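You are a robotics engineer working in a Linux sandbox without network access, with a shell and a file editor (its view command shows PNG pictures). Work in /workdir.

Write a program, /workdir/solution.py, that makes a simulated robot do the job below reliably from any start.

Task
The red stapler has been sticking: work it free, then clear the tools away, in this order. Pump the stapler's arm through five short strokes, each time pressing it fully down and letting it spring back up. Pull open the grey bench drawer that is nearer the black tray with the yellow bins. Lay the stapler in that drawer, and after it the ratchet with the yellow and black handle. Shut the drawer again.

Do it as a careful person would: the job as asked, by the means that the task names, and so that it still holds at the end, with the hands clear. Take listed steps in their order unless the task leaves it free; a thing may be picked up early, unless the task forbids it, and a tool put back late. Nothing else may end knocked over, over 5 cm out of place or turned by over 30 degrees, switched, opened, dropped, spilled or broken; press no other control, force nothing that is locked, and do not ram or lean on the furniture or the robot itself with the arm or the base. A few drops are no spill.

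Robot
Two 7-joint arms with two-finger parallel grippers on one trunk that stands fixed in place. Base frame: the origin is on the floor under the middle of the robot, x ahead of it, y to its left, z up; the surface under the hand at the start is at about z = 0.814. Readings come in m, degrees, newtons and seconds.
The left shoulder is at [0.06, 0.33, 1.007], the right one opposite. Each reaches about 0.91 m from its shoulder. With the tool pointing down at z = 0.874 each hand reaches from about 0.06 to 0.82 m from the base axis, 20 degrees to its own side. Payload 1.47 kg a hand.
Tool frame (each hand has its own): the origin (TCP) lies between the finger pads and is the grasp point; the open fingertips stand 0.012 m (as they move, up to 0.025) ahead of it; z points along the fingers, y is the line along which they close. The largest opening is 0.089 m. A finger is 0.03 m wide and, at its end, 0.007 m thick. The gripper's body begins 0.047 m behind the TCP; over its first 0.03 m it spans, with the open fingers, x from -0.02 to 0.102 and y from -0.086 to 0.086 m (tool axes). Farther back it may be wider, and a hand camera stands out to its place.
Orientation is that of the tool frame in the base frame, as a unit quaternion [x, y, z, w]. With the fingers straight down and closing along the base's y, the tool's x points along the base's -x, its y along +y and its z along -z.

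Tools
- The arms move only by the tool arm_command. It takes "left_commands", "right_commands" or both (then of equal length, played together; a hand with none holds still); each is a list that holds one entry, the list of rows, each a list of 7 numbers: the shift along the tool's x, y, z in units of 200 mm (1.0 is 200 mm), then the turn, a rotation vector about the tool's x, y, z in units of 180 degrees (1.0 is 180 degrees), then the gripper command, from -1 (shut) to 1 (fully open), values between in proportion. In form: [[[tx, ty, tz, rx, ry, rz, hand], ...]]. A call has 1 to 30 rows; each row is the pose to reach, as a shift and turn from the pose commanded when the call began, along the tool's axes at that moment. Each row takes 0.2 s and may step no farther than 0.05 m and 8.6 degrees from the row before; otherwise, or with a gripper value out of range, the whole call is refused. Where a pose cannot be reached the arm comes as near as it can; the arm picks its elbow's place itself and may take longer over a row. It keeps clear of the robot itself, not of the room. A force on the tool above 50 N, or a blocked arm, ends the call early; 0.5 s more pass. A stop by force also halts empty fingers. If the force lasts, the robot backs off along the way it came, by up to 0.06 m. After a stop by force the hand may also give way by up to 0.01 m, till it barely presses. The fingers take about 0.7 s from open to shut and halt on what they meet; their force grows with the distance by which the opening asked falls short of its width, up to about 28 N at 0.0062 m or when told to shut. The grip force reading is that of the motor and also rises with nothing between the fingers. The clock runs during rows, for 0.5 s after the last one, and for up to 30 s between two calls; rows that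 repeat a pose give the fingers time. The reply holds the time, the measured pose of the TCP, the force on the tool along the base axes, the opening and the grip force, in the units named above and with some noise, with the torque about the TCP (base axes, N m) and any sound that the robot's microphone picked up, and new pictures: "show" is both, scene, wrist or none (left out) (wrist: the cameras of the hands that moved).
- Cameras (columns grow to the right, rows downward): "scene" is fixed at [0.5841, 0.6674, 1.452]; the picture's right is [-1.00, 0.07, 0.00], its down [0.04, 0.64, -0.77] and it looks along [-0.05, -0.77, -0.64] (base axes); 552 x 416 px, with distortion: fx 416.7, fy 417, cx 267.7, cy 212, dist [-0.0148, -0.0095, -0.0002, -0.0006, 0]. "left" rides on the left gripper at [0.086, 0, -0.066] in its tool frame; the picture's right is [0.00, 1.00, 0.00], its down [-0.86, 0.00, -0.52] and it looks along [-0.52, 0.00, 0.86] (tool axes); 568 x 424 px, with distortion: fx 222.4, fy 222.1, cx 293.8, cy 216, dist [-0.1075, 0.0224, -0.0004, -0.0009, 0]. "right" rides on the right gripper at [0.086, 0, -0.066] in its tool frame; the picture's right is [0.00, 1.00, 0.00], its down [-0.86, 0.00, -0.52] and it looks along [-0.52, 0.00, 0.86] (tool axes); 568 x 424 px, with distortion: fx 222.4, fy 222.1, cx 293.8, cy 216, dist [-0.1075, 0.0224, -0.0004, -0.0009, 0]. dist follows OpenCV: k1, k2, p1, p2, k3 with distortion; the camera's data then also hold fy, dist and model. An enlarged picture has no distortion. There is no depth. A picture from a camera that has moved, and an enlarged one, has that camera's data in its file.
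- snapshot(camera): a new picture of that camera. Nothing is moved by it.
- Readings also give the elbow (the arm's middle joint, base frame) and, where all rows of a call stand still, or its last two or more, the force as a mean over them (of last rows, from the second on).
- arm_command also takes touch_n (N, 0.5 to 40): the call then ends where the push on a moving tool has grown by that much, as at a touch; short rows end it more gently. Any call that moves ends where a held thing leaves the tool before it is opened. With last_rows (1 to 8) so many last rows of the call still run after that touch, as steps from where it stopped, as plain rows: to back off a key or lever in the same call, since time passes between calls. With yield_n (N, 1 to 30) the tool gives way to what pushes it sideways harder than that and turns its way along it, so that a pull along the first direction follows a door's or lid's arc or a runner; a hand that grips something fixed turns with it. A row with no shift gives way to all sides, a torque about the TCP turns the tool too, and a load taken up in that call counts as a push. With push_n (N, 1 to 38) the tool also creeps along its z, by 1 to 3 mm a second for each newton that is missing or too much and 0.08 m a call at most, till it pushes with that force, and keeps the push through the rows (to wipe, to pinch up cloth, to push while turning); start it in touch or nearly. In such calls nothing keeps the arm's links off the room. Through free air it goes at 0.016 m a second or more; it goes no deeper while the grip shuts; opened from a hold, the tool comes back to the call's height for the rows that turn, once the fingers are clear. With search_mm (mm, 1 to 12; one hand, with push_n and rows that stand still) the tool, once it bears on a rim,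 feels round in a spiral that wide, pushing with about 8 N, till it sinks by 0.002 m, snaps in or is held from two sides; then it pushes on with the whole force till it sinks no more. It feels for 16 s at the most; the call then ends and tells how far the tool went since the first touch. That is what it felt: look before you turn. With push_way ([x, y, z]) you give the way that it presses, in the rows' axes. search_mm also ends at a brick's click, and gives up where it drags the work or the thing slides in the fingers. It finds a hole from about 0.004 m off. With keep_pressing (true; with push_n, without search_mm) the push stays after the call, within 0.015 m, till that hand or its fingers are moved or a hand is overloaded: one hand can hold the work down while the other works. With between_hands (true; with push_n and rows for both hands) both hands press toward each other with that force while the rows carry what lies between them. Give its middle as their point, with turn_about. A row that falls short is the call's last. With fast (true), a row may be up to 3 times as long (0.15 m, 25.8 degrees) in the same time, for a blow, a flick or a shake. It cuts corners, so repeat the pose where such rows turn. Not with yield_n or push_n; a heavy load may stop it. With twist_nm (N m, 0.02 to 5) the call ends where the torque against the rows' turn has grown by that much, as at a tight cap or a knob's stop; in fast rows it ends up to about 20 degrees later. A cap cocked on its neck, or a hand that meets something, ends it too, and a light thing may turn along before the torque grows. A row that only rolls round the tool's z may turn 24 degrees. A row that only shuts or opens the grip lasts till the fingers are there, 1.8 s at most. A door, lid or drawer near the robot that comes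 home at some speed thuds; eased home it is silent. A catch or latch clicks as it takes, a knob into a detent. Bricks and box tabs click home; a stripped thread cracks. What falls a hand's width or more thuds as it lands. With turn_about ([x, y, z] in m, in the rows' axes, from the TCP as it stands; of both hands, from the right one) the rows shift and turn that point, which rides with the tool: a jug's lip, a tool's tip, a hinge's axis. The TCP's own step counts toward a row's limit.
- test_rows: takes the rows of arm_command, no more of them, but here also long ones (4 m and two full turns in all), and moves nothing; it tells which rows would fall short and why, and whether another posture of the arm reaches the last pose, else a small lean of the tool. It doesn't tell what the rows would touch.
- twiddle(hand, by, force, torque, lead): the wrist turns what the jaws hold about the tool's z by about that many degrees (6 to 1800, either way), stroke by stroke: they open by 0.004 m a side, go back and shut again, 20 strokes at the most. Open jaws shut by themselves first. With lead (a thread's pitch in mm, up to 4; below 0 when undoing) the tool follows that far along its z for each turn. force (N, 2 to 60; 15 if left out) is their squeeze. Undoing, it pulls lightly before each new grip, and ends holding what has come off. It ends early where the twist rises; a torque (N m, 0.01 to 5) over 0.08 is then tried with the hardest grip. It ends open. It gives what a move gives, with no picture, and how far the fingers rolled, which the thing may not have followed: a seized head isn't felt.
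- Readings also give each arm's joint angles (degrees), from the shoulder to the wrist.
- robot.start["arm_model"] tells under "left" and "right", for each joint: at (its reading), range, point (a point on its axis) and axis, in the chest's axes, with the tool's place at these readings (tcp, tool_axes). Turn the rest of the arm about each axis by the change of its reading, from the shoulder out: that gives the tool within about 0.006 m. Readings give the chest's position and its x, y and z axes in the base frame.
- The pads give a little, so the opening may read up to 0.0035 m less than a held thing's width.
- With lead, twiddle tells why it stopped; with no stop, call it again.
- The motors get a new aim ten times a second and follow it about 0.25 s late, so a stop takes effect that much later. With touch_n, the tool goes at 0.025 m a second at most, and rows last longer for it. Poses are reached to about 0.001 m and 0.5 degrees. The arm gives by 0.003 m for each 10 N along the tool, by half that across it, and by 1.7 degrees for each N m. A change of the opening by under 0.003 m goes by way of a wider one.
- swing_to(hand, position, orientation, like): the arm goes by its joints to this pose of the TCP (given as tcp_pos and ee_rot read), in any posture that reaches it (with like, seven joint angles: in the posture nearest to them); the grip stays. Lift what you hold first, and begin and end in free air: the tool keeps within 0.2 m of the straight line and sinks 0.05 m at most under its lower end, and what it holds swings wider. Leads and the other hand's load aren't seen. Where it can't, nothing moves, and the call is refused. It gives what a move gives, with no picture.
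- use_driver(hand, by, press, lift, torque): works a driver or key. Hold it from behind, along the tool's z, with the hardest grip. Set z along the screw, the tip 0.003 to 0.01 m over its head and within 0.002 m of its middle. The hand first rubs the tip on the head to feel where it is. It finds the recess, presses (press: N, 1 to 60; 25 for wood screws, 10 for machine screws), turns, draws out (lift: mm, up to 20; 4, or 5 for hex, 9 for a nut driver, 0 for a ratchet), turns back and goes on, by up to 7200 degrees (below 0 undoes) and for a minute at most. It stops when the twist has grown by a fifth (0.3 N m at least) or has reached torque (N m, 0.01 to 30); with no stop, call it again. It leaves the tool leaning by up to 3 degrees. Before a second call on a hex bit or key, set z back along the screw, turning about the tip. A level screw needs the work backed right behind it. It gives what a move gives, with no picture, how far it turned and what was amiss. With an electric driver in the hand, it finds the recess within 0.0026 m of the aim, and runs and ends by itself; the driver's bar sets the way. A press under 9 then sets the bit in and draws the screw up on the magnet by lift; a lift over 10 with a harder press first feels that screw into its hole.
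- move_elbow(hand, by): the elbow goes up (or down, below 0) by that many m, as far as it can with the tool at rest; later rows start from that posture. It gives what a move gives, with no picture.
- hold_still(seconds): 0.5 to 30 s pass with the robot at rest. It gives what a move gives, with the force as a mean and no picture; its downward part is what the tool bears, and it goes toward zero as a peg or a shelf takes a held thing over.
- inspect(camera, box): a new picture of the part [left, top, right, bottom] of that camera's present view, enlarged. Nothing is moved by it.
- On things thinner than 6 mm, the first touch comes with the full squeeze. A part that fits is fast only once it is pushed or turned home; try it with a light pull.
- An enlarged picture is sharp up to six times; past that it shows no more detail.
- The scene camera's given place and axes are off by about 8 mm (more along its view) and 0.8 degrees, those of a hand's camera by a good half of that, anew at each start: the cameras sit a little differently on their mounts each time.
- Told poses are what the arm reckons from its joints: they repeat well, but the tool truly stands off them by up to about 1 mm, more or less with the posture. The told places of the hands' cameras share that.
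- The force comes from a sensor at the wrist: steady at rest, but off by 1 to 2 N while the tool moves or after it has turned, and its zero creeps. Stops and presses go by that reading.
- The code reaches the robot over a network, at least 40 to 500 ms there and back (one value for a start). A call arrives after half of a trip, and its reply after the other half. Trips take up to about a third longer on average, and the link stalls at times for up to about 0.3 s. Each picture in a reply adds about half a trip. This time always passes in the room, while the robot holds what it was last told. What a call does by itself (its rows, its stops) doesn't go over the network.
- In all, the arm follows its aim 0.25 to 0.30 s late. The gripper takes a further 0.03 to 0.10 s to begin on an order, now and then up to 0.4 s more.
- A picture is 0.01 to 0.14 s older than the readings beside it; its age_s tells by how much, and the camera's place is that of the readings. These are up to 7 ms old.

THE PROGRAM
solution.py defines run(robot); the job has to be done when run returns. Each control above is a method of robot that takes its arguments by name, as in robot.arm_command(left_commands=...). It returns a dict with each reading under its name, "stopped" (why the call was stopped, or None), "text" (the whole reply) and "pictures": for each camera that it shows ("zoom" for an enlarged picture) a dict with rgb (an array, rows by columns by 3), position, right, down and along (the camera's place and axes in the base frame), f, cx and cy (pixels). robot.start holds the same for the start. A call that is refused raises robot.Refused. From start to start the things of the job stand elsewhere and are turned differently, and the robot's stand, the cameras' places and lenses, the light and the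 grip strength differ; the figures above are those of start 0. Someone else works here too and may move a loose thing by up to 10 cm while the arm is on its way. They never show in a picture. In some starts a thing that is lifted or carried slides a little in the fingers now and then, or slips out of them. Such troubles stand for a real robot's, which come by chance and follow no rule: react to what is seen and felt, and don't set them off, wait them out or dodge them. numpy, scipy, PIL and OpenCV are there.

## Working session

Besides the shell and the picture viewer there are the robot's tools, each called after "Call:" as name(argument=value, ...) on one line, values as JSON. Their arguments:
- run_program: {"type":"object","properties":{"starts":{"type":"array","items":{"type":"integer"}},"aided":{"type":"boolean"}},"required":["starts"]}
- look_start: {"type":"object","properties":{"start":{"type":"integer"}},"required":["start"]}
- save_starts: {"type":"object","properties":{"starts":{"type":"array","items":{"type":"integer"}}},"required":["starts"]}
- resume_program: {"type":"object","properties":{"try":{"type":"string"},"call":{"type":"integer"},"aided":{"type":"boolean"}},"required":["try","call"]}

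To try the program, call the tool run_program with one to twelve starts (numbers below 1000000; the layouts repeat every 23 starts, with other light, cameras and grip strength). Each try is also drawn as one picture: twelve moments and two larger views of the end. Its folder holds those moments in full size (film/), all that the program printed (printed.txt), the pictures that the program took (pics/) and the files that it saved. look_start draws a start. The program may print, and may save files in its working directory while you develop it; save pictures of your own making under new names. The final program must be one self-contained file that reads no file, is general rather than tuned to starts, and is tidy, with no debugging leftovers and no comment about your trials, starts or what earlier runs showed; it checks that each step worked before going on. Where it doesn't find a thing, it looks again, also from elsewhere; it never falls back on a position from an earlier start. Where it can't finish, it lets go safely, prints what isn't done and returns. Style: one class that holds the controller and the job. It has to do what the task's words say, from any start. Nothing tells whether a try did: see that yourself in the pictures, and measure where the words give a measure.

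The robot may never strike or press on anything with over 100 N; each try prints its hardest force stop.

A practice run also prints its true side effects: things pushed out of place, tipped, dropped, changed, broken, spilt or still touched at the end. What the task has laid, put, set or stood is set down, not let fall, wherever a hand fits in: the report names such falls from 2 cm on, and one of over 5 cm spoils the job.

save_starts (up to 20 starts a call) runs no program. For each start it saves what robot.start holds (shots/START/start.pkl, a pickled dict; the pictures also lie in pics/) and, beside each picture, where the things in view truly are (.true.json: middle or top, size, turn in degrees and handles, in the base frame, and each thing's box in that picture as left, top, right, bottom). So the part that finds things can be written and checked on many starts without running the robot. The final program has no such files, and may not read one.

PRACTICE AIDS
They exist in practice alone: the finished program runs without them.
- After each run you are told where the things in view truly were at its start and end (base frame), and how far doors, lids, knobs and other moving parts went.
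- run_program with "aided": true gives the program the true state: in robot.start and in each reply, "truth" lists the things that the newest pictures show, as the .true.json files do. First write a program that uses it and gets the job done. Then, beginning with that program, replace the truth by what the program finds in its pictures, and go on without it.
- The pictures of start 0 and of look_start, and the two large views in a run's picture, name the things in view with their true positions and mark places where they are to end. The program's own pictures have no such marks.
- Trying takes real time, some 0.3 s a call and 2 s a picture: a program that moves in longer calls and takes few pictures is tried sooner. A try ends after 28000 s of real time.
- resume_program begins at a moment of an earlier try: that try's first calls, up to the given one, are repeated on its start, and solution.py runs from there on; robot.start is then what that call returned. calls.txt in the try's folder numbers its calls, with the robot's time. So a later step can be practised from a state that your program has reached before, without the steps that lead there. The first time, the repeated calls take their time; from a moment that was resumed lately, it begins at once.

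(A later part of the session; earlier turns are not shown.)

View /workdir/pics/m_scene_0.png

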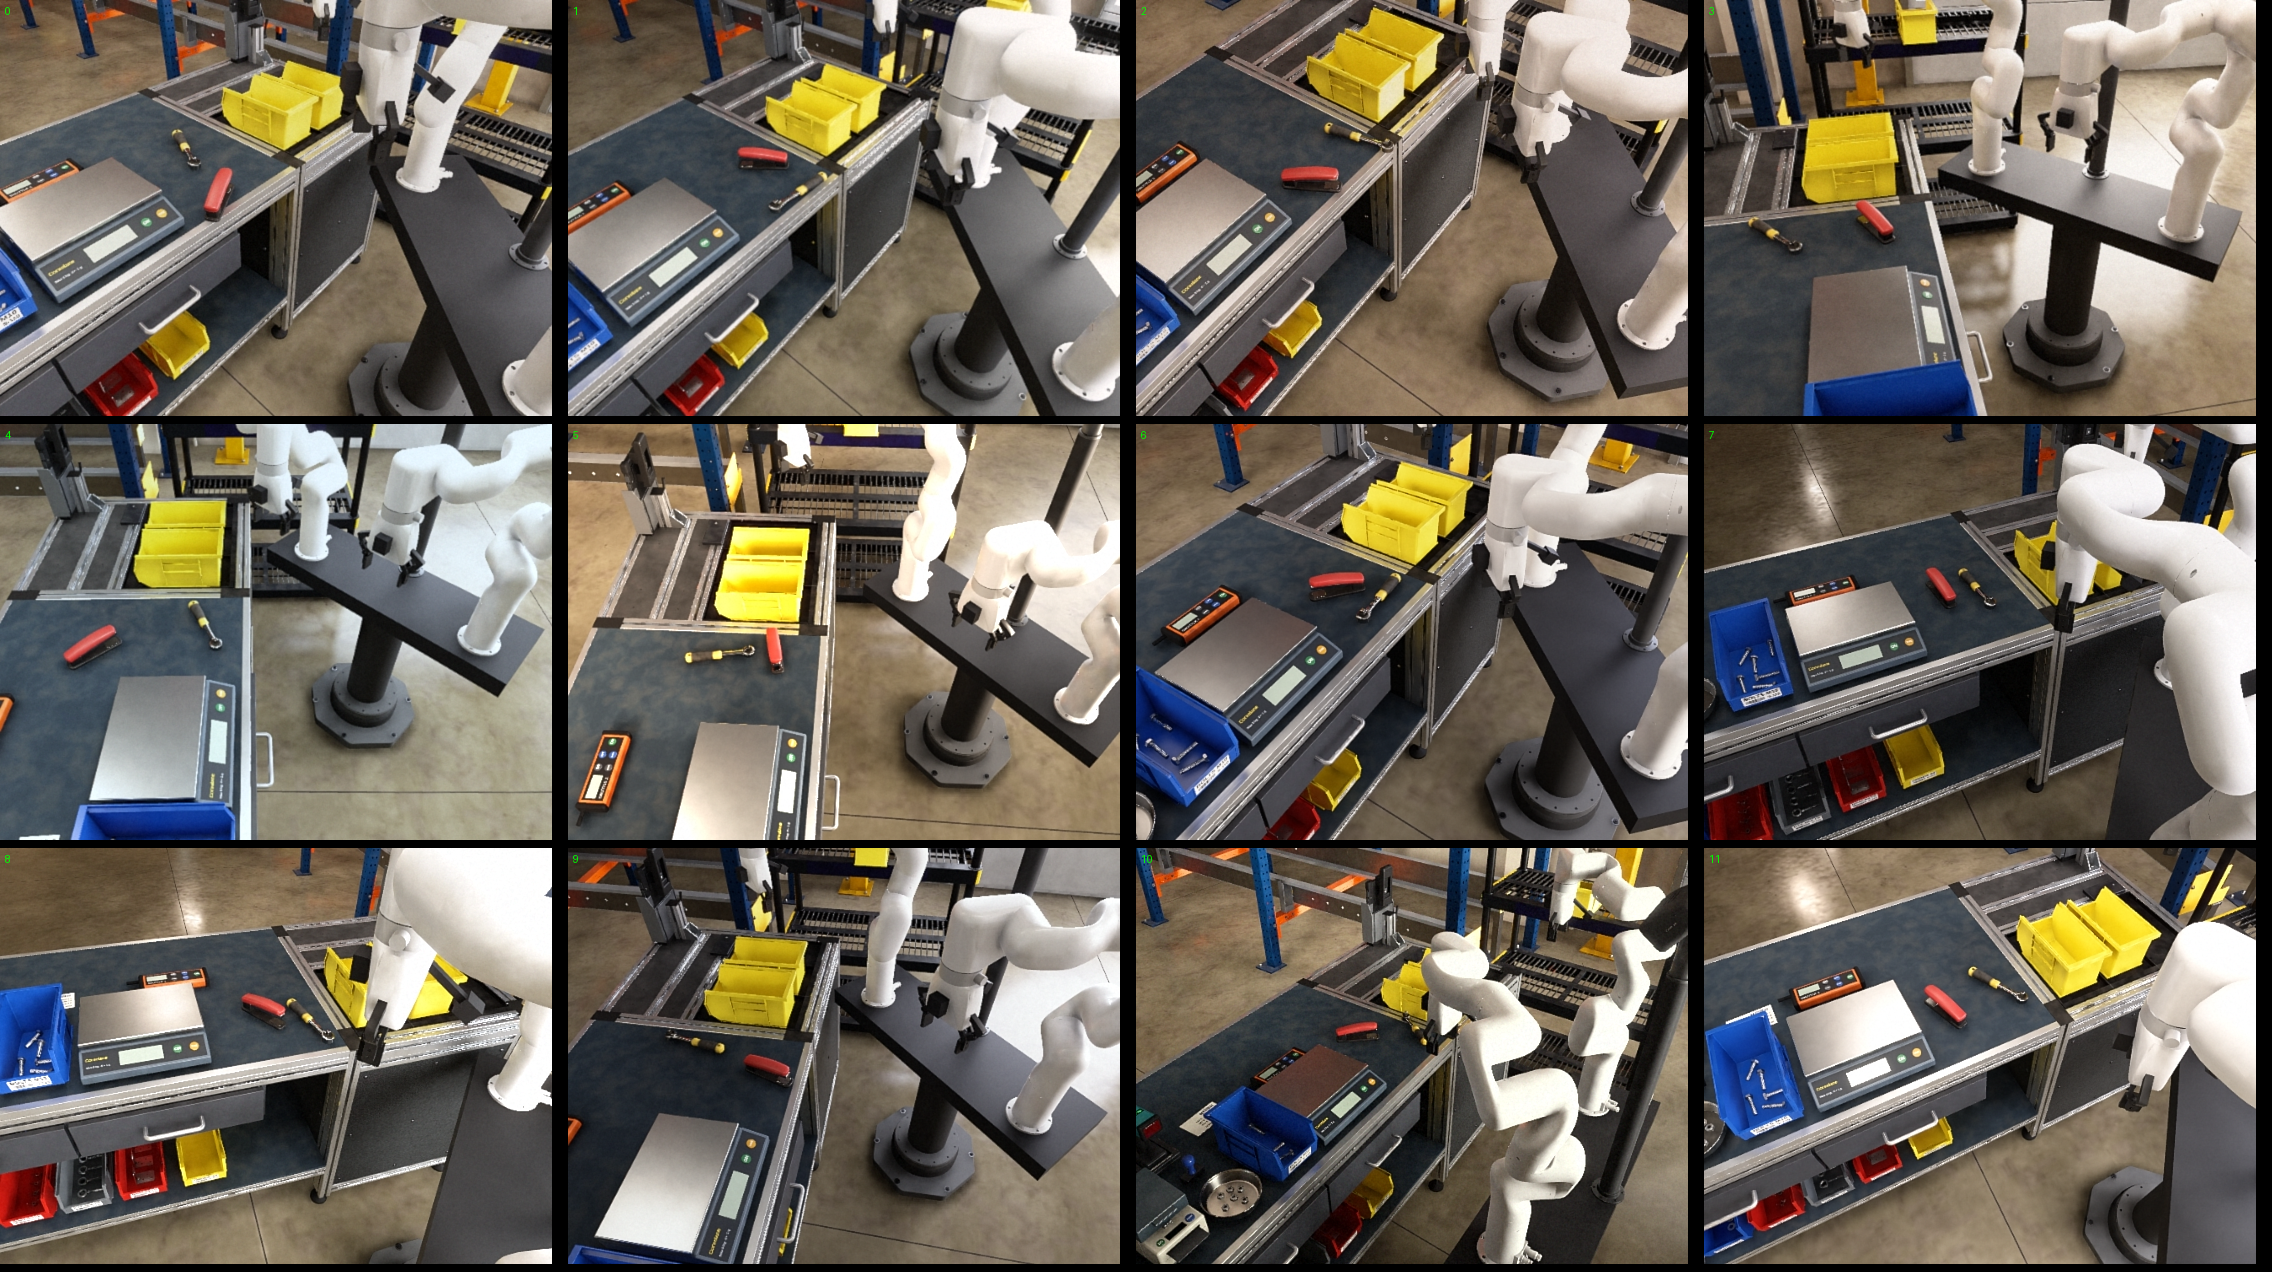

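View /workdir/pics/m_scene_12.png

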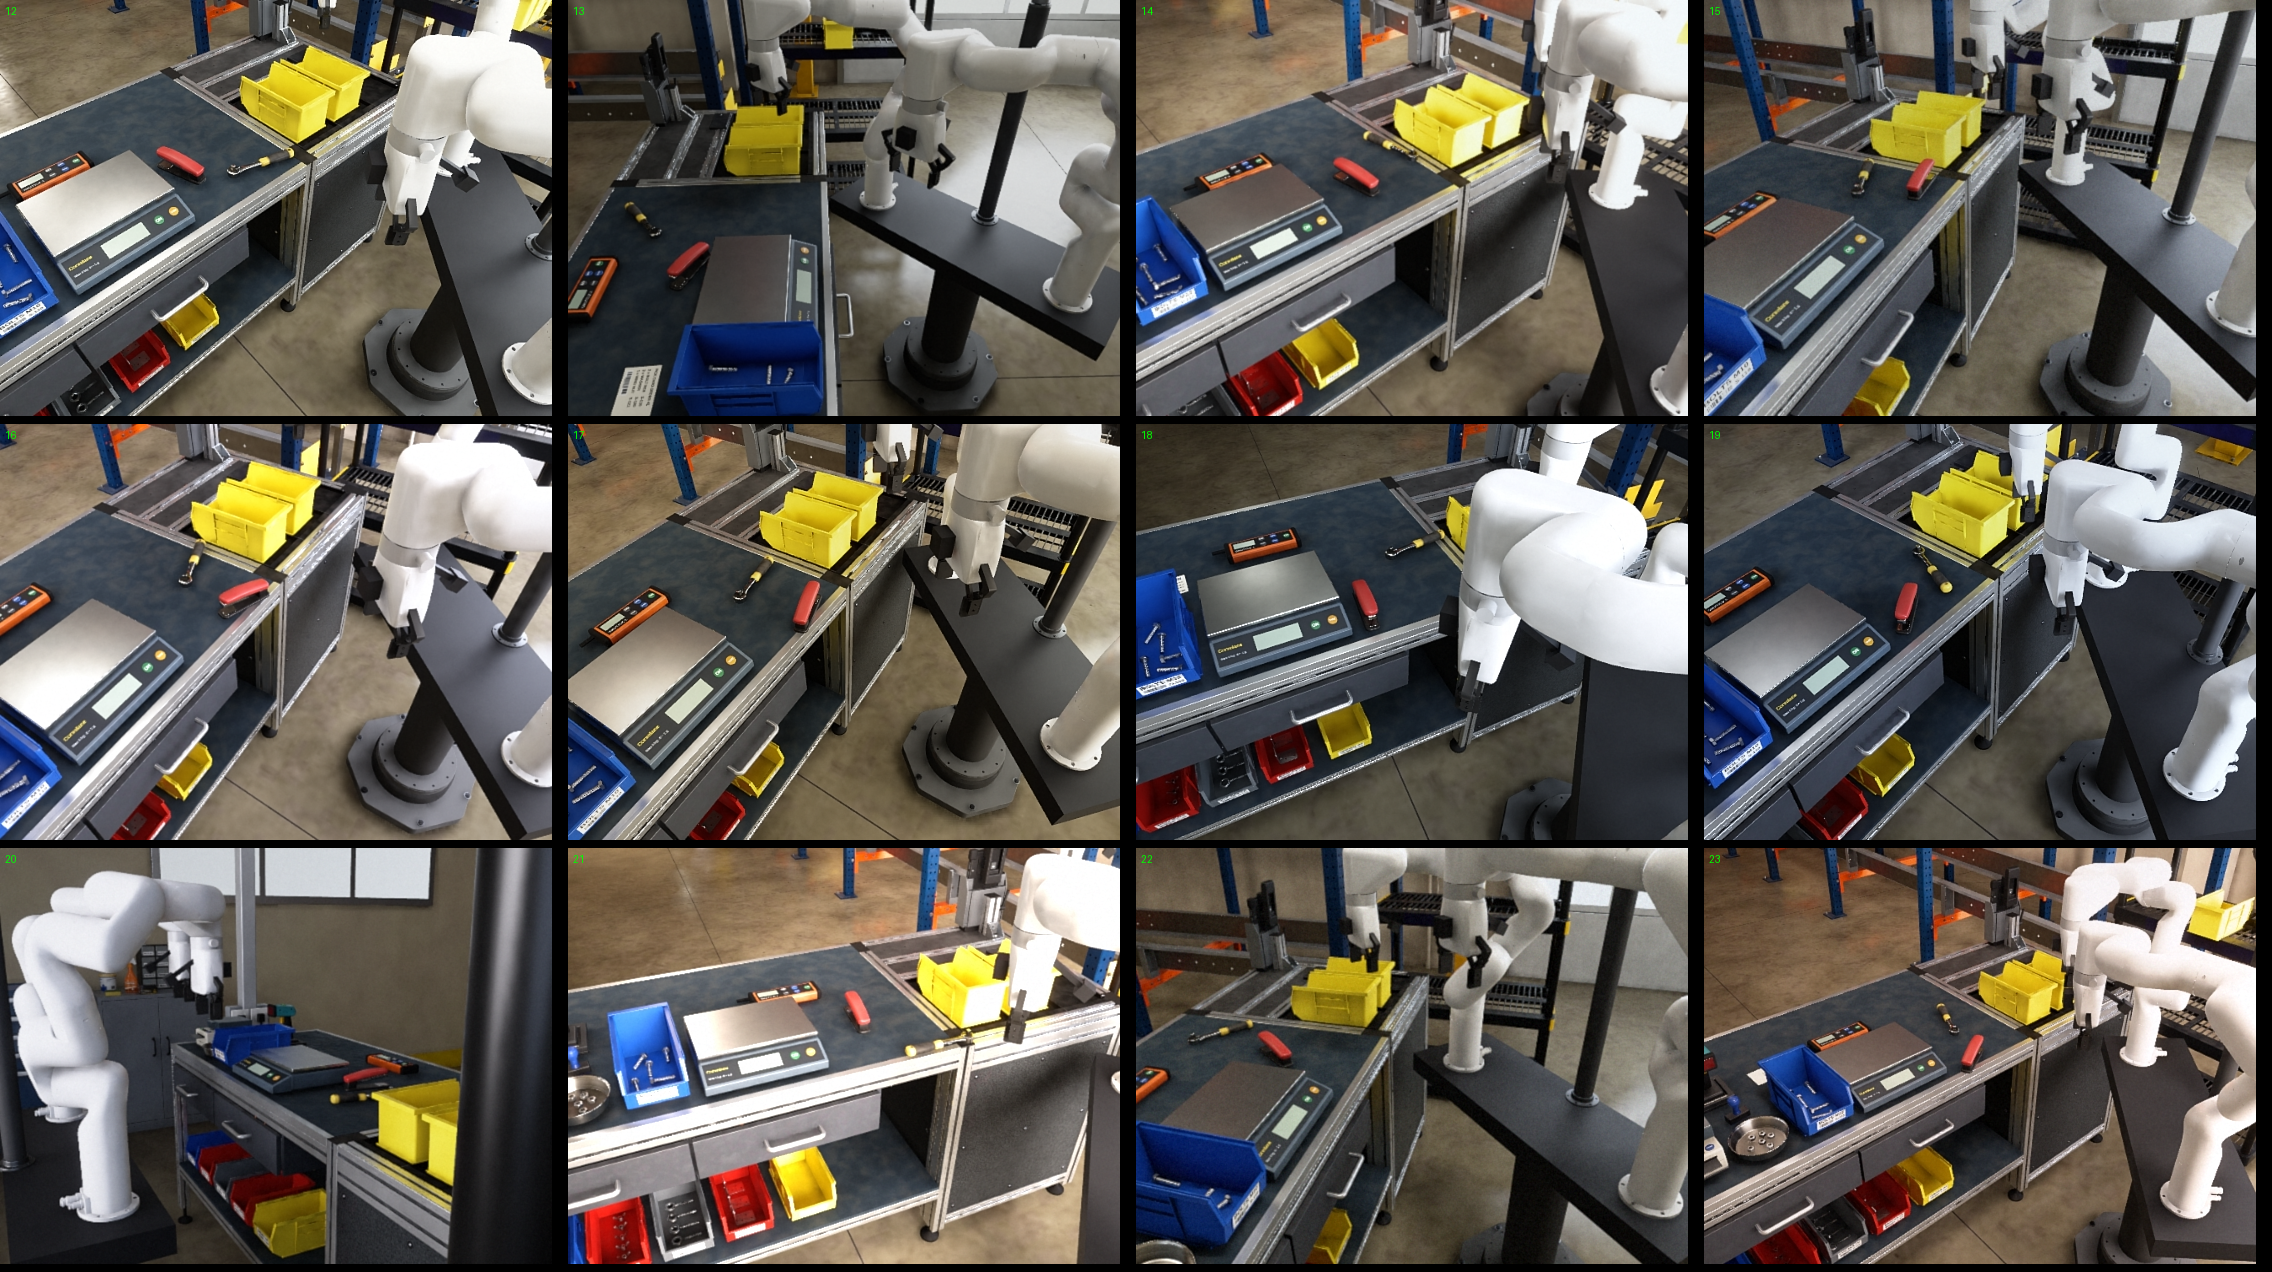

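```bash
cd /workdir; cat > lib_explore.py <<'E'
import numpy as np, pickle, time
from scipy.spatial.transform import Rotation as Rot
np.set_printoptions(precision=4, suppress=True, linewidth=200)
def unit(v): v=np.asarray(v,float); return v/np.linalg.norm(v)
def frame(z,x):
    z=unit(z); x=np.asarray(x,float); x=unit(x-z*(x@z)); return np.column_stack([x,np.cross(z,x),z])
UP=np.array([0,0,1.])
class X:
    def __init__(s,robot):
        s.r=robot; s.st=robot.start; s.g={'left':1.,'right':1.}; s.n=0; s.truth={}
        s.up(robot.start)
    def up(s,rep):
        if 'left_tcp_pos' in rep or 'right_tcp_pos' in rep: s.st={**s.st,**rep}
        for t in rep.get('truth') or []:
            if isinstance(t,dict): s.truth[t['name']]=t
        return rep
    def pose(s,h): return np.array(s.st[h+'_tcp_pos']),Rot.from_quat(s.st[h+'_ee_rot']).as_matrix()
    def move(s,h,p=None,R=None,g=None,step=0.03,hold=0,**kw):
        p0,R0=s.pose(h); p=p0 if p is None else np.asarray(p,float); R=R0 if R is None else R
        if g is not None: s.g[h]=g
        d=R0.T@(p-p0); w=Rot.from_matrix(R0.T@R).as_rotvec()
        n=int(max(1,np.ceil(np.linalg.norm(d)/step),np.ceil(np.degrees(np.linalg.norm(w))/8)))
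        m=min(n,30-hold)
        rows=[[*(d*k/n/0.2),*(w*k/n/np.pi),s.g[h]] for k in range(1,m+1)]
        rows+=[rows[-1]]*hold
        rep=s.up(s.r.arm_command(**{h+'_commands':[[[float(x) for x in r] for r in rows]]},**kw))
        if m<n and not rep['stopped']: return s.move(h,p,R,g,step,hold,**kw)
        p1,R1=s.pose(h)
        print(h,'t',rep['t'],'p',p1,'err',p1-p,'%.1f'%np.degrees(Rot.from_matrix(R1.T@R).magnitude()),'F',rep[h+'_force'],'w',rep[h+'_grip_width'],rep[h+'_gripper_force'],'q',rep[h+'_joint angles'],rep['stopped'])
        return rep
    def shot(s,cam,name,box=None):
        rep=s.up(s.r.snapshot(camera=cam) if box is None else s.r.inspect(camera=cam,box=[int(b) for b in box]))
        pic=list(rep['pictures'].values())[0]
        pickle.dump({'pic':pic,'truth':rep.get('truth')},open(f'x_{s.n:02d}_{name}.pkl','wb')); s.n+=1
        return pic
def proj(pic,P):
    d=np.asarray(P,float)-pic['position']; z=d@pic['along']; x=d@pic['right']/z; y=d@pic['down']/z
    k=pic.get('dist',np.zeros(5)); r=x*x+y*y; g=1+k[0]*r+k[1]*r*r
    return np.stack([pic['f']*x*g+pic['cx'],pic['f']*y*g+pic['cy']],-1)
def boxat(pic,P,w):
    u,v=proj(pic,P); H,W=pic['rgb'].shape[:2]; u=np.clip(u,w,W-w); v=np.clip(v,.75*w,H-.75*w); return [u-w,v-.75*w,u+w,v+.75*w]
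E
cat lib_explore.py > solution.py; cat >> solution.py <<'E'
def run(robot):
    x=X(robot)
    print(type(robot.start.get('truth')), robot.start.get('truth'))
    T=x.truth
    S=np.array(T['stapler']['centre']); Hs=np.array(T['stapler arm']['handles'][0]); piv=np.array(T['stapler arm']['pivot'])
    a=unit((Hs-piv)*[1,1,0]); side=np.cross(UP,a)
    H=np.array(T['right bench drawer']['handles'][0]); n=unit(T['right bench drawer']['axis']); u=np.cross(n,UP)
    Rt=np.array(T['ratchet']['centre'])
    sc=robot.start['pictures']['scene']
    x.shot('scene','sc_stapler',boxat(sc,S,46)); x.shot('scene','sc_handle',boxat(sc,H,70))
    R0=frame(-UP,[-1,0,0])
    rep=x.move('right',[0.5,-0.3,1.2],R0); print(rep['text'])
    pic=x.shot('right','over')
    x.shot('right','over_st',boxat(pic,S,60)); x.shot('right','over_ra',boxat(pic,Rt,70))
    xs=side if side[0]<0 else -side
    Rp=frame(-UP,xs)
    x.move('right',Hs+UP*0.1,Rp,g=-1)
    pic=x.shot('right','pre_press'); x.shot('right','pre_press_z',boxat(pic,S,120))
    x.move('right',Hs+UP*0.04,Rp)
    pic=x.shot('right','pre_press2')
    rep=x.move('right',Hs+UP*0.0,Rp,step=0.003,touch_n=2); print(rep['text'])
    for k in range(16):
        rep=x.up(robot.arm_command(right_commands=[[[0,0,0.01,0,0,0,-1]]*3]))
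        print(k,rep['right_tcp_pos'],rep['right_force'],rep['right_wrist_torque'],rep['stopped'],[l for l in rep['text'].split('\n') if 'ound' in l])
        if abs(rep['right_force'][2])>36 or rep['stopped']: break
    x.shot('right','pressed'); x.shot('scene','sc_pressed',boxat(sc,S,46)); print(T['stapler arm'],T['stapler'])
    x.move('right',Hs+UP*0.1,Rp,step=0.01)
    x.move('right',[0.5,-0.35,1.15],R0,g=1)
    print(robot.test_rows(right_commands=[[[-1,0,0,0,0,0,1],[-2,0,0,0,0,0,1]]]))
    # handle
    x.move('left',H+n*0.2+UP*0.3,frame(-UP,n))
    pic=x.shot('left','handle_far'); x.shot('left','handle_far_z',boxat(pic,H,70))
    t=np.radians(45); z=-UP*np.cos(t)-n*np.sin(t); Rh=frame(z,n)
    x.move('left',H-z*0.12,Rh)
    pic=x.shot('left','handle_near'); x.shot('scene','handle_near_sc')
    x.move('left',H,Rh,g=0.2,step=0.01,touch_n=6)
    x.shot('left','handle_at'); x.shot('scene','handle_at_sc',boxat(sc,H,100))
    rep=x.move('left',g=-1,hold=2)
    p,_=x.pose('left')
    for d in (0.01,0.03,0.1,0.2,0.26):
        rep=x.move('left',p+n*d,Rh,step=0.01)
    print(rep['text'])
    x.shot('scene','open_sc'); print(T['right bench drawer'])
    x.move('left',g=0.2,hold=2)
    p,_=x.pose('left')
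    x.move('left',p-z*0.08,Rh)
    x.move('left',H+n*0.22+UP*0.25,frame(-UP,n),g=1)
    x.shot('left','inside')
    x.move('left',H+n*0.12+UP*0.25+u*0.1,frame(-UP,n))
    x.shot('left','inside2')
    x.shot('scene','end_sc')
E
```

```text
(no output)
```

Call:
run_program(starts=[0], aided=true)

```text
start 0: the program ran to its end; ended at 62 s after 53 calls; force stops 0; side effects: none; picture: runs/003_start0/film.png
truly, at the start (base frame, m): stapler arm middle [0.636, -0.138, 0.867], turned to -0.0 degrees (shut 0.0, open 9.0); right bench drawer middle [0.875, -0.053, 0.679], slid to 0.0 (shut 0.0, open 0.36); stapler middle [0.636, -0.139, 0.842], turned 75.0 degrees; ratchet middle [0.738, -0.373, 0.842], turned 112.0 degrees; parts bin middle [0.378, -0.638, 0.877], turned -134.0 degrees; parts bin middle [0.497, -0.521, 0.877], turned -135.0 degrees
truly, at the end (base frame, m): stapler arm middle [0.618, -0.236, 0.867], turned to -0.0 degrees (shut 0.0, open 9.0); right bench drawer middle [0.875, -0.053, 0.679], slid to -0.0 (shut 0.0, open 0.36); stapler middle [0.617, -0.237, 0.842], turned 75.0 degrees; ratchet middle [0.738, -0.373, 0.842], turned 112.0 degrees; parts bin middle [0.497, -0.521, 0.877], turned -135.0 degrees; scale power key middle [0.787, -0.023, 0.869], slid to -0.0 (shut 0.0, open 0.002); tare key middle [0.758, -0.051, 0.869], slid to -0.0 (shut 0.0, open 0.002); parts bin middle [0.378, -0.638, 0.877], turned -134.0 degrees
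truly, parts that move: stapler arm turns from 0 (shut) to 9 (open) degrees: -0 at the start, -0 to -0 on the way, -0 at the end; right bench drawer slides from 0 (shut) to 360 (open) mm: 0 at the start, 0 to 0 on the way, -0 at the end; tare key slides from 0 (shut) to 2 (open) mm: -0 at the start, -0 to -0 on the way, -0 at the end; scale power key slides from 0 (shut) to 2 (open) mm: -0 at the start, -0 to -0 on the way, -0 at the end; remote power key slides from 0 (shut) to 2 (open) mm: -0 at the start, -0 to -0 on the way, -0 at the end; down key slides from 0 (shut) to 2 (open) mm: -0 at the start, -0 to -0 on the way, -0 at the end; lift key slides from 0 (shut) to 2 (open) mm: -0 at the start, -0 to -0 on the way, -0 at the end; come key slides from 0 (shut) to 2 (open) mm: -0 at the start, -0 to -0 on the way, -0 at the end
4 p [0.7143 0.1061 0.7177] err [ 0.0017 -0.0054 -0.0034] 0.4 F [0.5, 0.6, 0.0] w 0.0 21.9 q [138.8, -94.6, -110.2, 91.5, -107.5, 26.0, -164.3] stopped in row 2 (left hand): the held thing left the tool; the commanded pose is now the measured one
left t 48.6 p [0.6977 0.1242 0.7211] err [-0.0008 -0.0014  0.    ] 0.3 F [-0.2, 0.0, 0.0] w 0.0 21.9 q [134.2, -93.4, -111.1, 96.5, -108.0, 25.0, -163.9] None
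left t 50.9 p [0.6492 0.1755 0.721 ] err [ 0.0002  0.0004 -0.0001] 0.2 F [0.1, 0.1, 0.1] w 0.0 22.1 q [122.3, -89.3, -114.3, 108.9, -111.9, 22.9, -161.6] None
left t 53.5 p [0.5786 0.246  0.7216] err [0.0003 0.0002 0.0005] 0.4 F [-0.1, 0.1, 0.0] w 0.0 22.5 q [108.5, -79.2, -121.1, 122.6, -112.6, 13.7, -161.6] None
left t 55.5 p [0.5364 0.2879 0.7214] err [ 0.0005 -0.0003  0.0003] 0.4 F [0.1, -0.5, -0.1] w 0.0 22.2 q [104.9, -68.8, -127.9, 127.1, -118.5, 2.7, -155.3] None
t: 55.5
left_tcp_pos: [0.5364, 0.2879, 0.7214]
left_ee_rot: [0.356, 0.853, -0.144, 0.354]
left_force: [0.1, -0.5, -0.1]
left_wrist_torque: [0.05, -0.01, 0.03]
left_grip_width: 0.0
left_gripper_force: 22.2
left_joint angles: [104.9, -68.8, -127.9, 127.1, -118.5, 2.7, -155.3]
left_elbow: [0.1731, 0.5949, 1.0829]
right_tcp_pos: [0.5001, -0.3501, 1.1493]
right_ee_rot: [0.002, 1.0, 0.002, 0.001]
right_force: [0.1, 0.3, -0.1]
right_wrist_torque: [-0.04, 0.04, -0.01]
right_grip_width: 0.0888
right_gripper_force: 0.0
right_joint angles: [-110.7, -48.6, 61.8, 88.9, 45.5, 111.6, 140.9]
right_elbow: [0.1749, -0.1559, 1.219]
left joints allow a turn about the tool's z of: [90.0, -360.0]
chest position: [0.0002, 0.0001, 1.0068]
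chest axes: [[1.0, 0.0, 0.0], [0.0, 1.0, 0.0], [0.0, 0.0, 1.0]]
{'name': 'right bench drawer', 'centre': [0.875, -0.053, 0.679], 'handles': [[0.733, 0.089, 0.7]], 'moves': 'slides', 'axis': [-0.71, 0.71, 0.0], 'now': -0.0, 'shut_open': [0.0, 0.36]}
left t 57.5 p [0.5364 0.2884 0.7214] err [0.     0.0005 0.    ] 0.0 F [0.1, -0.4, 0.0] w 0.0528 0.0 q [104.9, -68.7, -128.0, 127.1, -118.4, 2.7, -155.4] None
left t 58.7 p [0.496  0.328  0.7779] err [-0.0004 -0.0004 -0.0001] 0.1 F [-0.1, 0.1, -0.2] w 0.0528 0.1 q [104.6, -46.0, -134.6, 133.9, -114.9, -15.6, -150.0] None
left t 60.7 p [0.5556 0.2692 0.9044] err [-0.0218  0.0246 -0.0456] 12.6 F [0.0, 0.1, 0.1] w 0.0888 0.1 q [175.4, -30.3, -170.5, 85.6, -175.2, -55.4, -44.1] None
left t 61.7 p [0.5637 0.2693 0.9056] err [-0.1552  0.0247 -0.0444] 12.7 F [0.1, 0.5, -0.4] w 0.0888 0.0 q [175.2, -32.5, -170.1, 82.1, -175.4, -57.3, -44.2] None
```

```bash
cd /workdir/runs/003_start0; ls . pics; cut -c1-260 printed.txt | sed -n '2p;22,27p;44,75p'; head -20 calls.txt
```

```text
.:
calls.txt
film
film.png
pics
printed.txt
solution.py
x_00_sc_stapler.pkl
x_01_sc_handle.pkl
x_02_over.pkl
x_03_over_st.pkl
x_04_over_ra.pkl
x_05_pre_press.pkl
x_06_pre_press_z.pkl
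x_07_pre_press2.pkl
x_08_pressed.pkl
x_09_sc_pressed.pkl
x_10_handle_far.pkl
x_11_handle_far_z.pkl
x_12_handle_near.pkl
x_13_handle_near_sc.pkl
x_14_handle_at.pkl
x_15_handle_at_sc.pkl
x_16_open_sc.pkl
x_17_inside.pkl
x_18_inside2.pkl
x_19_end_sc.pkl

pics:
000_left.json
000_left.png
000_right.json
000_right.png
000_scene.json
000_scene.png
001_zoom.json
001_zoom.png
002_zoom.json
002_zoom.png
004_right.json
004_right.png
005_zoom.json
005_zoom.png
006_zoom.json
006_zoom.png
009_right.json
009_right.png
010_zoom.json
010_zoom.png
012_right.json
012_right.png
030_right.json
030_right.png
031_zoom.json
031_zoom.png
038_left.json
038_left.png
039_zoom.json
039_zoom.png
041_left.json
041_left.png
042_scene.json
042_scene.png
044_left.json
044_left.png
045_zoom.json
045_zoom.png
054_scene.json
054_scene.png
059_left.json
059_left.png
061_left.json
061_left.png
062_scene.json
062_scene.png
right t 3.8 p [ 0.4996 -0.2996  1.2004] err [-0.0004  0.0004  0.0004] 0.1 F [-0.3, 0.1, -0.2] w 0.0888 0.1 q [-84.5, -10.7, 77.6, 79.3, 10.7, 102.9, 175.3] None
chest axes: [[1.0, 0.0001, 0.0], [-0.0001, 1.0, -0.0001], [0.0, 0.0001, 1.0]]
right t 7.1 p [ 0.6266 -0.1786  0.9813] err [ 0.0006 -0.0006 -0.0007] 0.3 F [-0.2, -0.1, 0.2] w 0.0 23.3 q [-115.4, -66.6, 81.5, 80.0, 68.0, 101.9, 175.4] None
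right t 8.5 p [ 0.6259 -0.1789  0.9228] err [-0.0001 -0.0009  0.0008] 0.3 F [-0.2, -0.2, -0.2] w 0.0 23.3 q [-112.5, -70.6, 84.7, 87.1, 71.0, 95.9, 173.2] None
right t 11.5 p [ 0.6262 -0.1775  0.8962] err [0.0002 0.0005 0.0142] 0.3 F [0.0, 0.2, 1.0] w 0.0 22.8 q [-111.8, -72.3, 86.7, 89.2, 72.6, 93.3, 172.7] stopped in row 11 (right hand): the force on the tool changed by as much as was asked; the commanded pose now 
t: 11.5
left_tcp_pos: [0.3787, 0.0985, 1.1288]
chest position: [0.0, -0.0001, 1.007]
chest axes: [[1.0, 0.0, 0.0], [0.0, 1.0, 0.0], [0.0, 0.0, 1.0]]
stopped in row 11 (right hand): the force on the tool changed by as much as was asked; the commanded pose now lies on the row's line, as far along as the tool got
0 [0.6263, -0.1776, 0.8957] [-0.6, 0.2, 2.8] [-0.02, 0.01, -0.01] None []
1 [0.6264, -0.1776, 0.8954] [-1.2, 0.4, 5.1] [-0.03, 0.03, -0.01] None []
2 [0.6265, -0.1776, 0.8952] [-2.3, 0.5, 7.9] [-0.04, 0.04, -0.01] None []
3 [0.6267, -0.1776, 0.8952] [-3.5, 0.7, 11.0] [-0.05, 0.04, -0.02] None []
4 [0.6267, -0.1774, 0.8951] [-1.5, 0.9, 13.6] [-0.05, -0.01, -0.02] None []
5 [0.6268, -0.1774, 0.895] [-2.4, 1.0, 16.5] [-0.08, 0.03, -0.02] None []
6 [0.6269, -0.1775, 0.895] [-3.6, 1.0, 19.5] [-0.09, 0.04, -0.03] None []
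7 [0.6272, -0.1778, 0.8949] [-4.9, 1.3, 22.7] [-0.12, 0.04, -0.04] None []
8 [0.6274, -0.1778, 0.8949] [-6.0, 1.1, 25.4] [-0.08, 0.03, -0.05] None []
9 [0.6277, -0.1779, 0.8948] [-7.3, 1.4, 28.5] [-0.11, 0.05, -0.05] None []
10 [0.6277, -0.1778, 0.8948] [-6.1, 1.3, 31.1] [-0.1, 0.02, -0.06] None []
11 [0.628, -0.1778, 0.8948] [-7.0, 1.6, 33.9] [-0.12, 0.05, -0.07] None []
12 [0.6285, -0.178, 0.8948] [-8.1, 1.7, 37.0] [-0.12, 0.08, -0.07] None []
{'name': 'stapler arm', 'centre': [0.618, -0.236, 0.867], 'handles': [[0.607, -0.276, 0.882]], 'moves': 'turns', 'axis': [0.96, -0.27, 0.0], 'pivot': [0.633, -0.18, 0.85], 'now': -0.0, 'shut_open': [0.0, 9.0]} {'name': 'stapler', 'centre': [0.617, -0.237, 0.84
right t 30.4 p [ 0.6255 -0.1781  0.9577] err [-0.0005 -0.0001 -0.0243] 1.3 F [-0.1, 0.4, -0.3] w 0.0 22.8 q [-115.1, -66.8, 84.5, 81.6, 67.3, 99.7, 174.8] None
right t 33.1 p [ 0.5001 -0.35    1.1497] err [ 0.0001  0.     -0.0003] 0.4 F [0.7, 0.5, 0.0] w 0.0888 0.1 q [-110.6, -48.6, 61.7, 88.9, 45.6, 111.6, 140.8] None
{'stopped': None, 'text': 'right hand would fall short: row 1, 2 (row 1: the arm is stretched; short by 0.047 m and 0.0 degrees; no clear posture reaches the last pose from here)', 'right hand would fall short': 'row 1, 2 (row 1: the arm is stretched; short by
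left t 36.1 p [0.5917 0.2281 0.999 ] err [ 0.0001 -0.0023 -0.001 ] 0.5 F [-0.2, -0.4, 0.0] w 0.0888 0.1 q [133.3, -67.7, -74.4, 90.3, -66.5, 104.2, -175.4] None
left t 39.1 p [0.6737 0.1529 0.7858] err [0.0007 0.0039 0.0009] 0.7 F [0.0, -0.4, -0.1] w 0.0888 0.0 q [123.0, -93.7, -101.6, 109.0, -107.6, 36.3, -166.5] None
left t 44.2 p [0.7204 0.104  0.7193] err [-0.0126  0.015   0.0193] 0.3 F [-0.6, 0.7, 0.6] w 0.0531 0.7 q [139.8, -94.9, -109.8, 90.0, -106.5, 25.9, -165.3] stopped in row 11 (left hand): the force on the tool changed by as much as was asked; the commanded pose
left t 46.2 p [0.7197 0.1044 0.7211] err [-0.0007  0.0004  0.0018] 0.5 F [-1.6, 3.4, 3.8] w 0.0 21.9 q [139.5, -94.9, -109.7, 90.4, -106.4, 25.9, -164.9] None
left t 47.4 p [0.7143 0.1061 0.7177] err [ 0.0017 -0.0054 -0.0034] 0.4 F [0.5, 0.6, 0.0] w 0.0 21.9 q [138.8, -94.6, -110.2, 91.5, -107.5, 26.0, -164.3] stopped in row 2 (left hand): the held thing left the tool; the commanded pose is now the measured one
left t 48.6 p [0.6977 0.1242 0.7211] err [-0.0008 -0.0014  0.    ] 0.3 F [-0.2, 0.0, 0.0] w 0.0 21.9 q [134.2, -93.4, -111.1, 96.5, -108.0, 25.0, -163.9] None
left t 50.9 p [0.6492 0.1755 0.721 ] err [ 0.0002  0.0004 -0.0001] 0.2 F [0.1, 0.1, 0.1] w 0.0 22.1 q [122.3, -89.3, -114.3, 108.9, -111.9, 22.9, -161.6] None
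left t 53.5 p [0.5786 0.246  0.7216] err [0.0003 0.0002 0.0005] 0.4 F [-0.1, 0.1, 0.0] w 0.0 22.5 q [108.5, -79.2, -121.1, 122.6, -112.6, 13.7, -161.6] None
left t 55.5 p [0.5364 0.2879 0.7214] err [ 0.0005 -0.0003  0.0003] 0.4 F [0.1, -0.5, -0.1] w 0.0 22.2 q [104.9, -68.8, -127.9, 127.1, -118.5, 2.7, -155.3] None
t: 55.5
left_tcp_pos: [0.5364, 0.2879, 0.7214]
left_ee_rot: [0.356, 0.853, -0.144, 0.354]
1 0.1 s inspect
2 0.3 s inspect
3 3.8 s arm_command
4 3.9 s snapshot
5 4.1 s inspect
6 4.2 s inspect
7 7.1 s arm_command
8 7.2 s snapshot
9 7.4 s inspect
10 8.5 s arm_command
11 8.6 s snapshot
12 11.5 s arm_command
13 12.7 s arm_command
14 13.9 s arm_command
15 15.2 s arm_command
16 16.4 s arm_command
17 17.7 s arm_command
18 18.9 s arm_command
19 20.2 s arm_command
20 21.4 s arm_command
```

View /workdir/runs/003_start0/film.png

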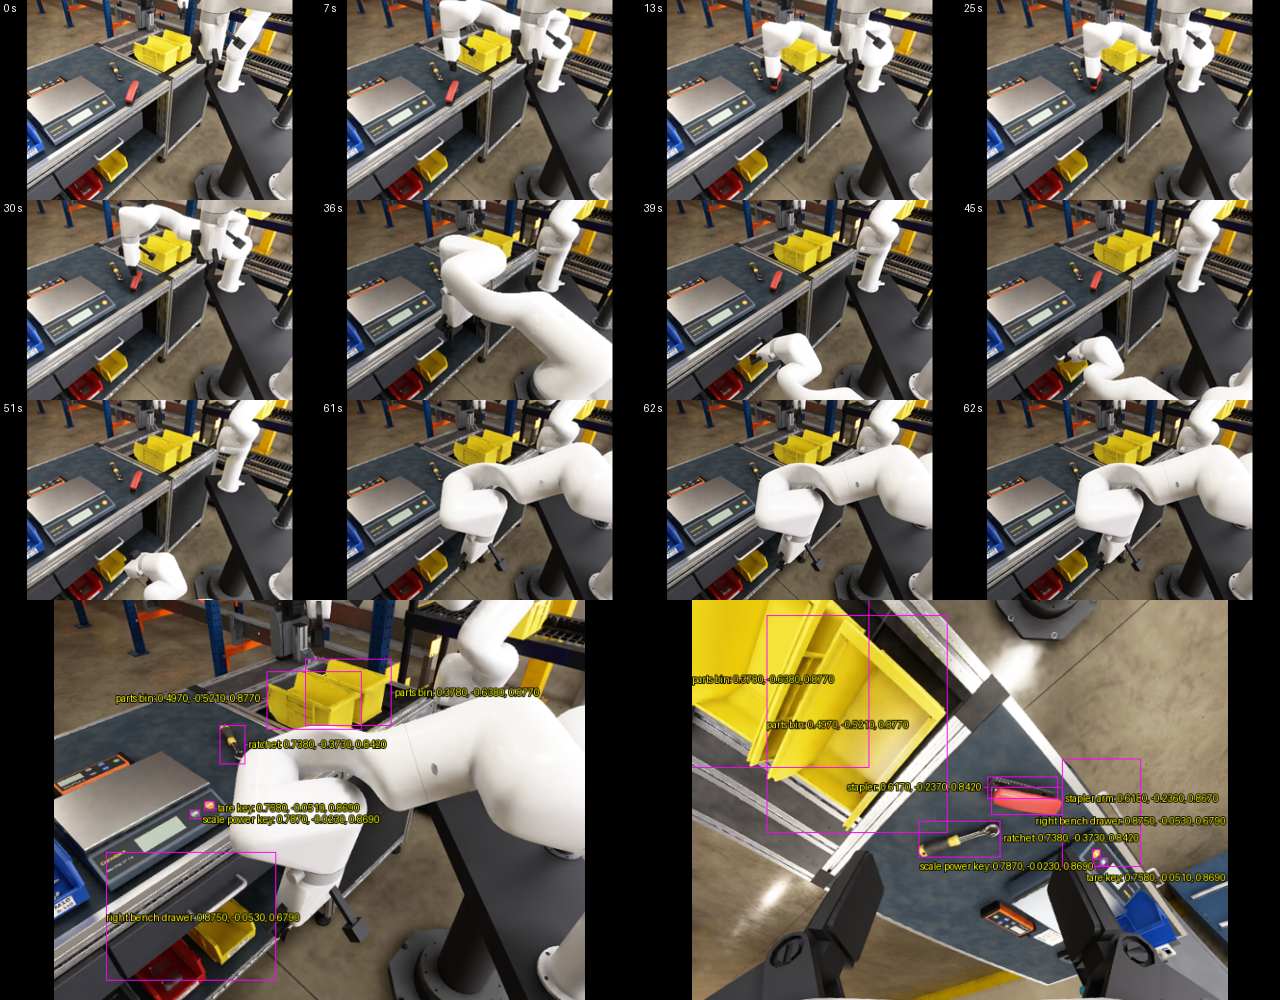

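```bash
cd /workdir; cat > mont.py <<'E'
import sys,glob,os
from PIL import Image, ImageDraw
out=sys.argv[1]; cols=int(sys.argv[2]); w=int(sys.argv[3]); h=w*3//4; fs=sys.argv[4:]
rows=(len(fs)+cols-1)//cols
M=Image.new('RGB',(w*cols,h*rows))
for i,f in enumerate(fs):
    im=Image.open(f).convert('RGB'); sz=im.size; k=min(w/im.width,h/im.height); im=im.resize((int(im.width*k),int(im.height*k)),Image.LANCZOS)
    ImageDraw.Draw(im).text((4,4),f.replace('/pics','').replace('runs/','')[-34:],fill=(0,255,0))
    M.paste(im,(w*(i%cols),h*(i//cols)))
M.save(out)
E
cd runs/003_start0/pics; python3 /workdir/mont.py /workdir/pics/a.png 4 480 001_zoom.png 002_zoom.png 004_right.png 005_zoom.png 006_zoom.png 009_right.png 012_right.png 038_left.png 039_zoom.png 041_left.png 044_left.png 045_zoom.png; cat 005_zoom.json; python3 -c "
from PIL import Image
for f in ['001','002','005','010']: print(Image.open(f+'_zoom.png').size)"; sed -n 62p ../printed.txt
```

```text
{"position": [0.413, -0.2995, 1.2665], "right": [-0.0014, 1.0, 0.0006], "down": [0.8559, 0.0009, 0.5172], "along": [0.5172, 0.0012, -0.8559], "f": 993.0, "cx": -57.9, "cy": 276.2, "age_s": 0.02}(552, 417)
(552, 417)
(568, 421)
(568, 421)
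right t 33.1 p [ 0.5001 -0.35    1.1497] err [ 0.0001  0.     -0.0003] 0.4 F [0.7, 0.5, 0.0] w 0.0888 0.1 q [-110.6, -48.6, 61.7, 88.9, 45.6, 111.6, 140.8] None
```

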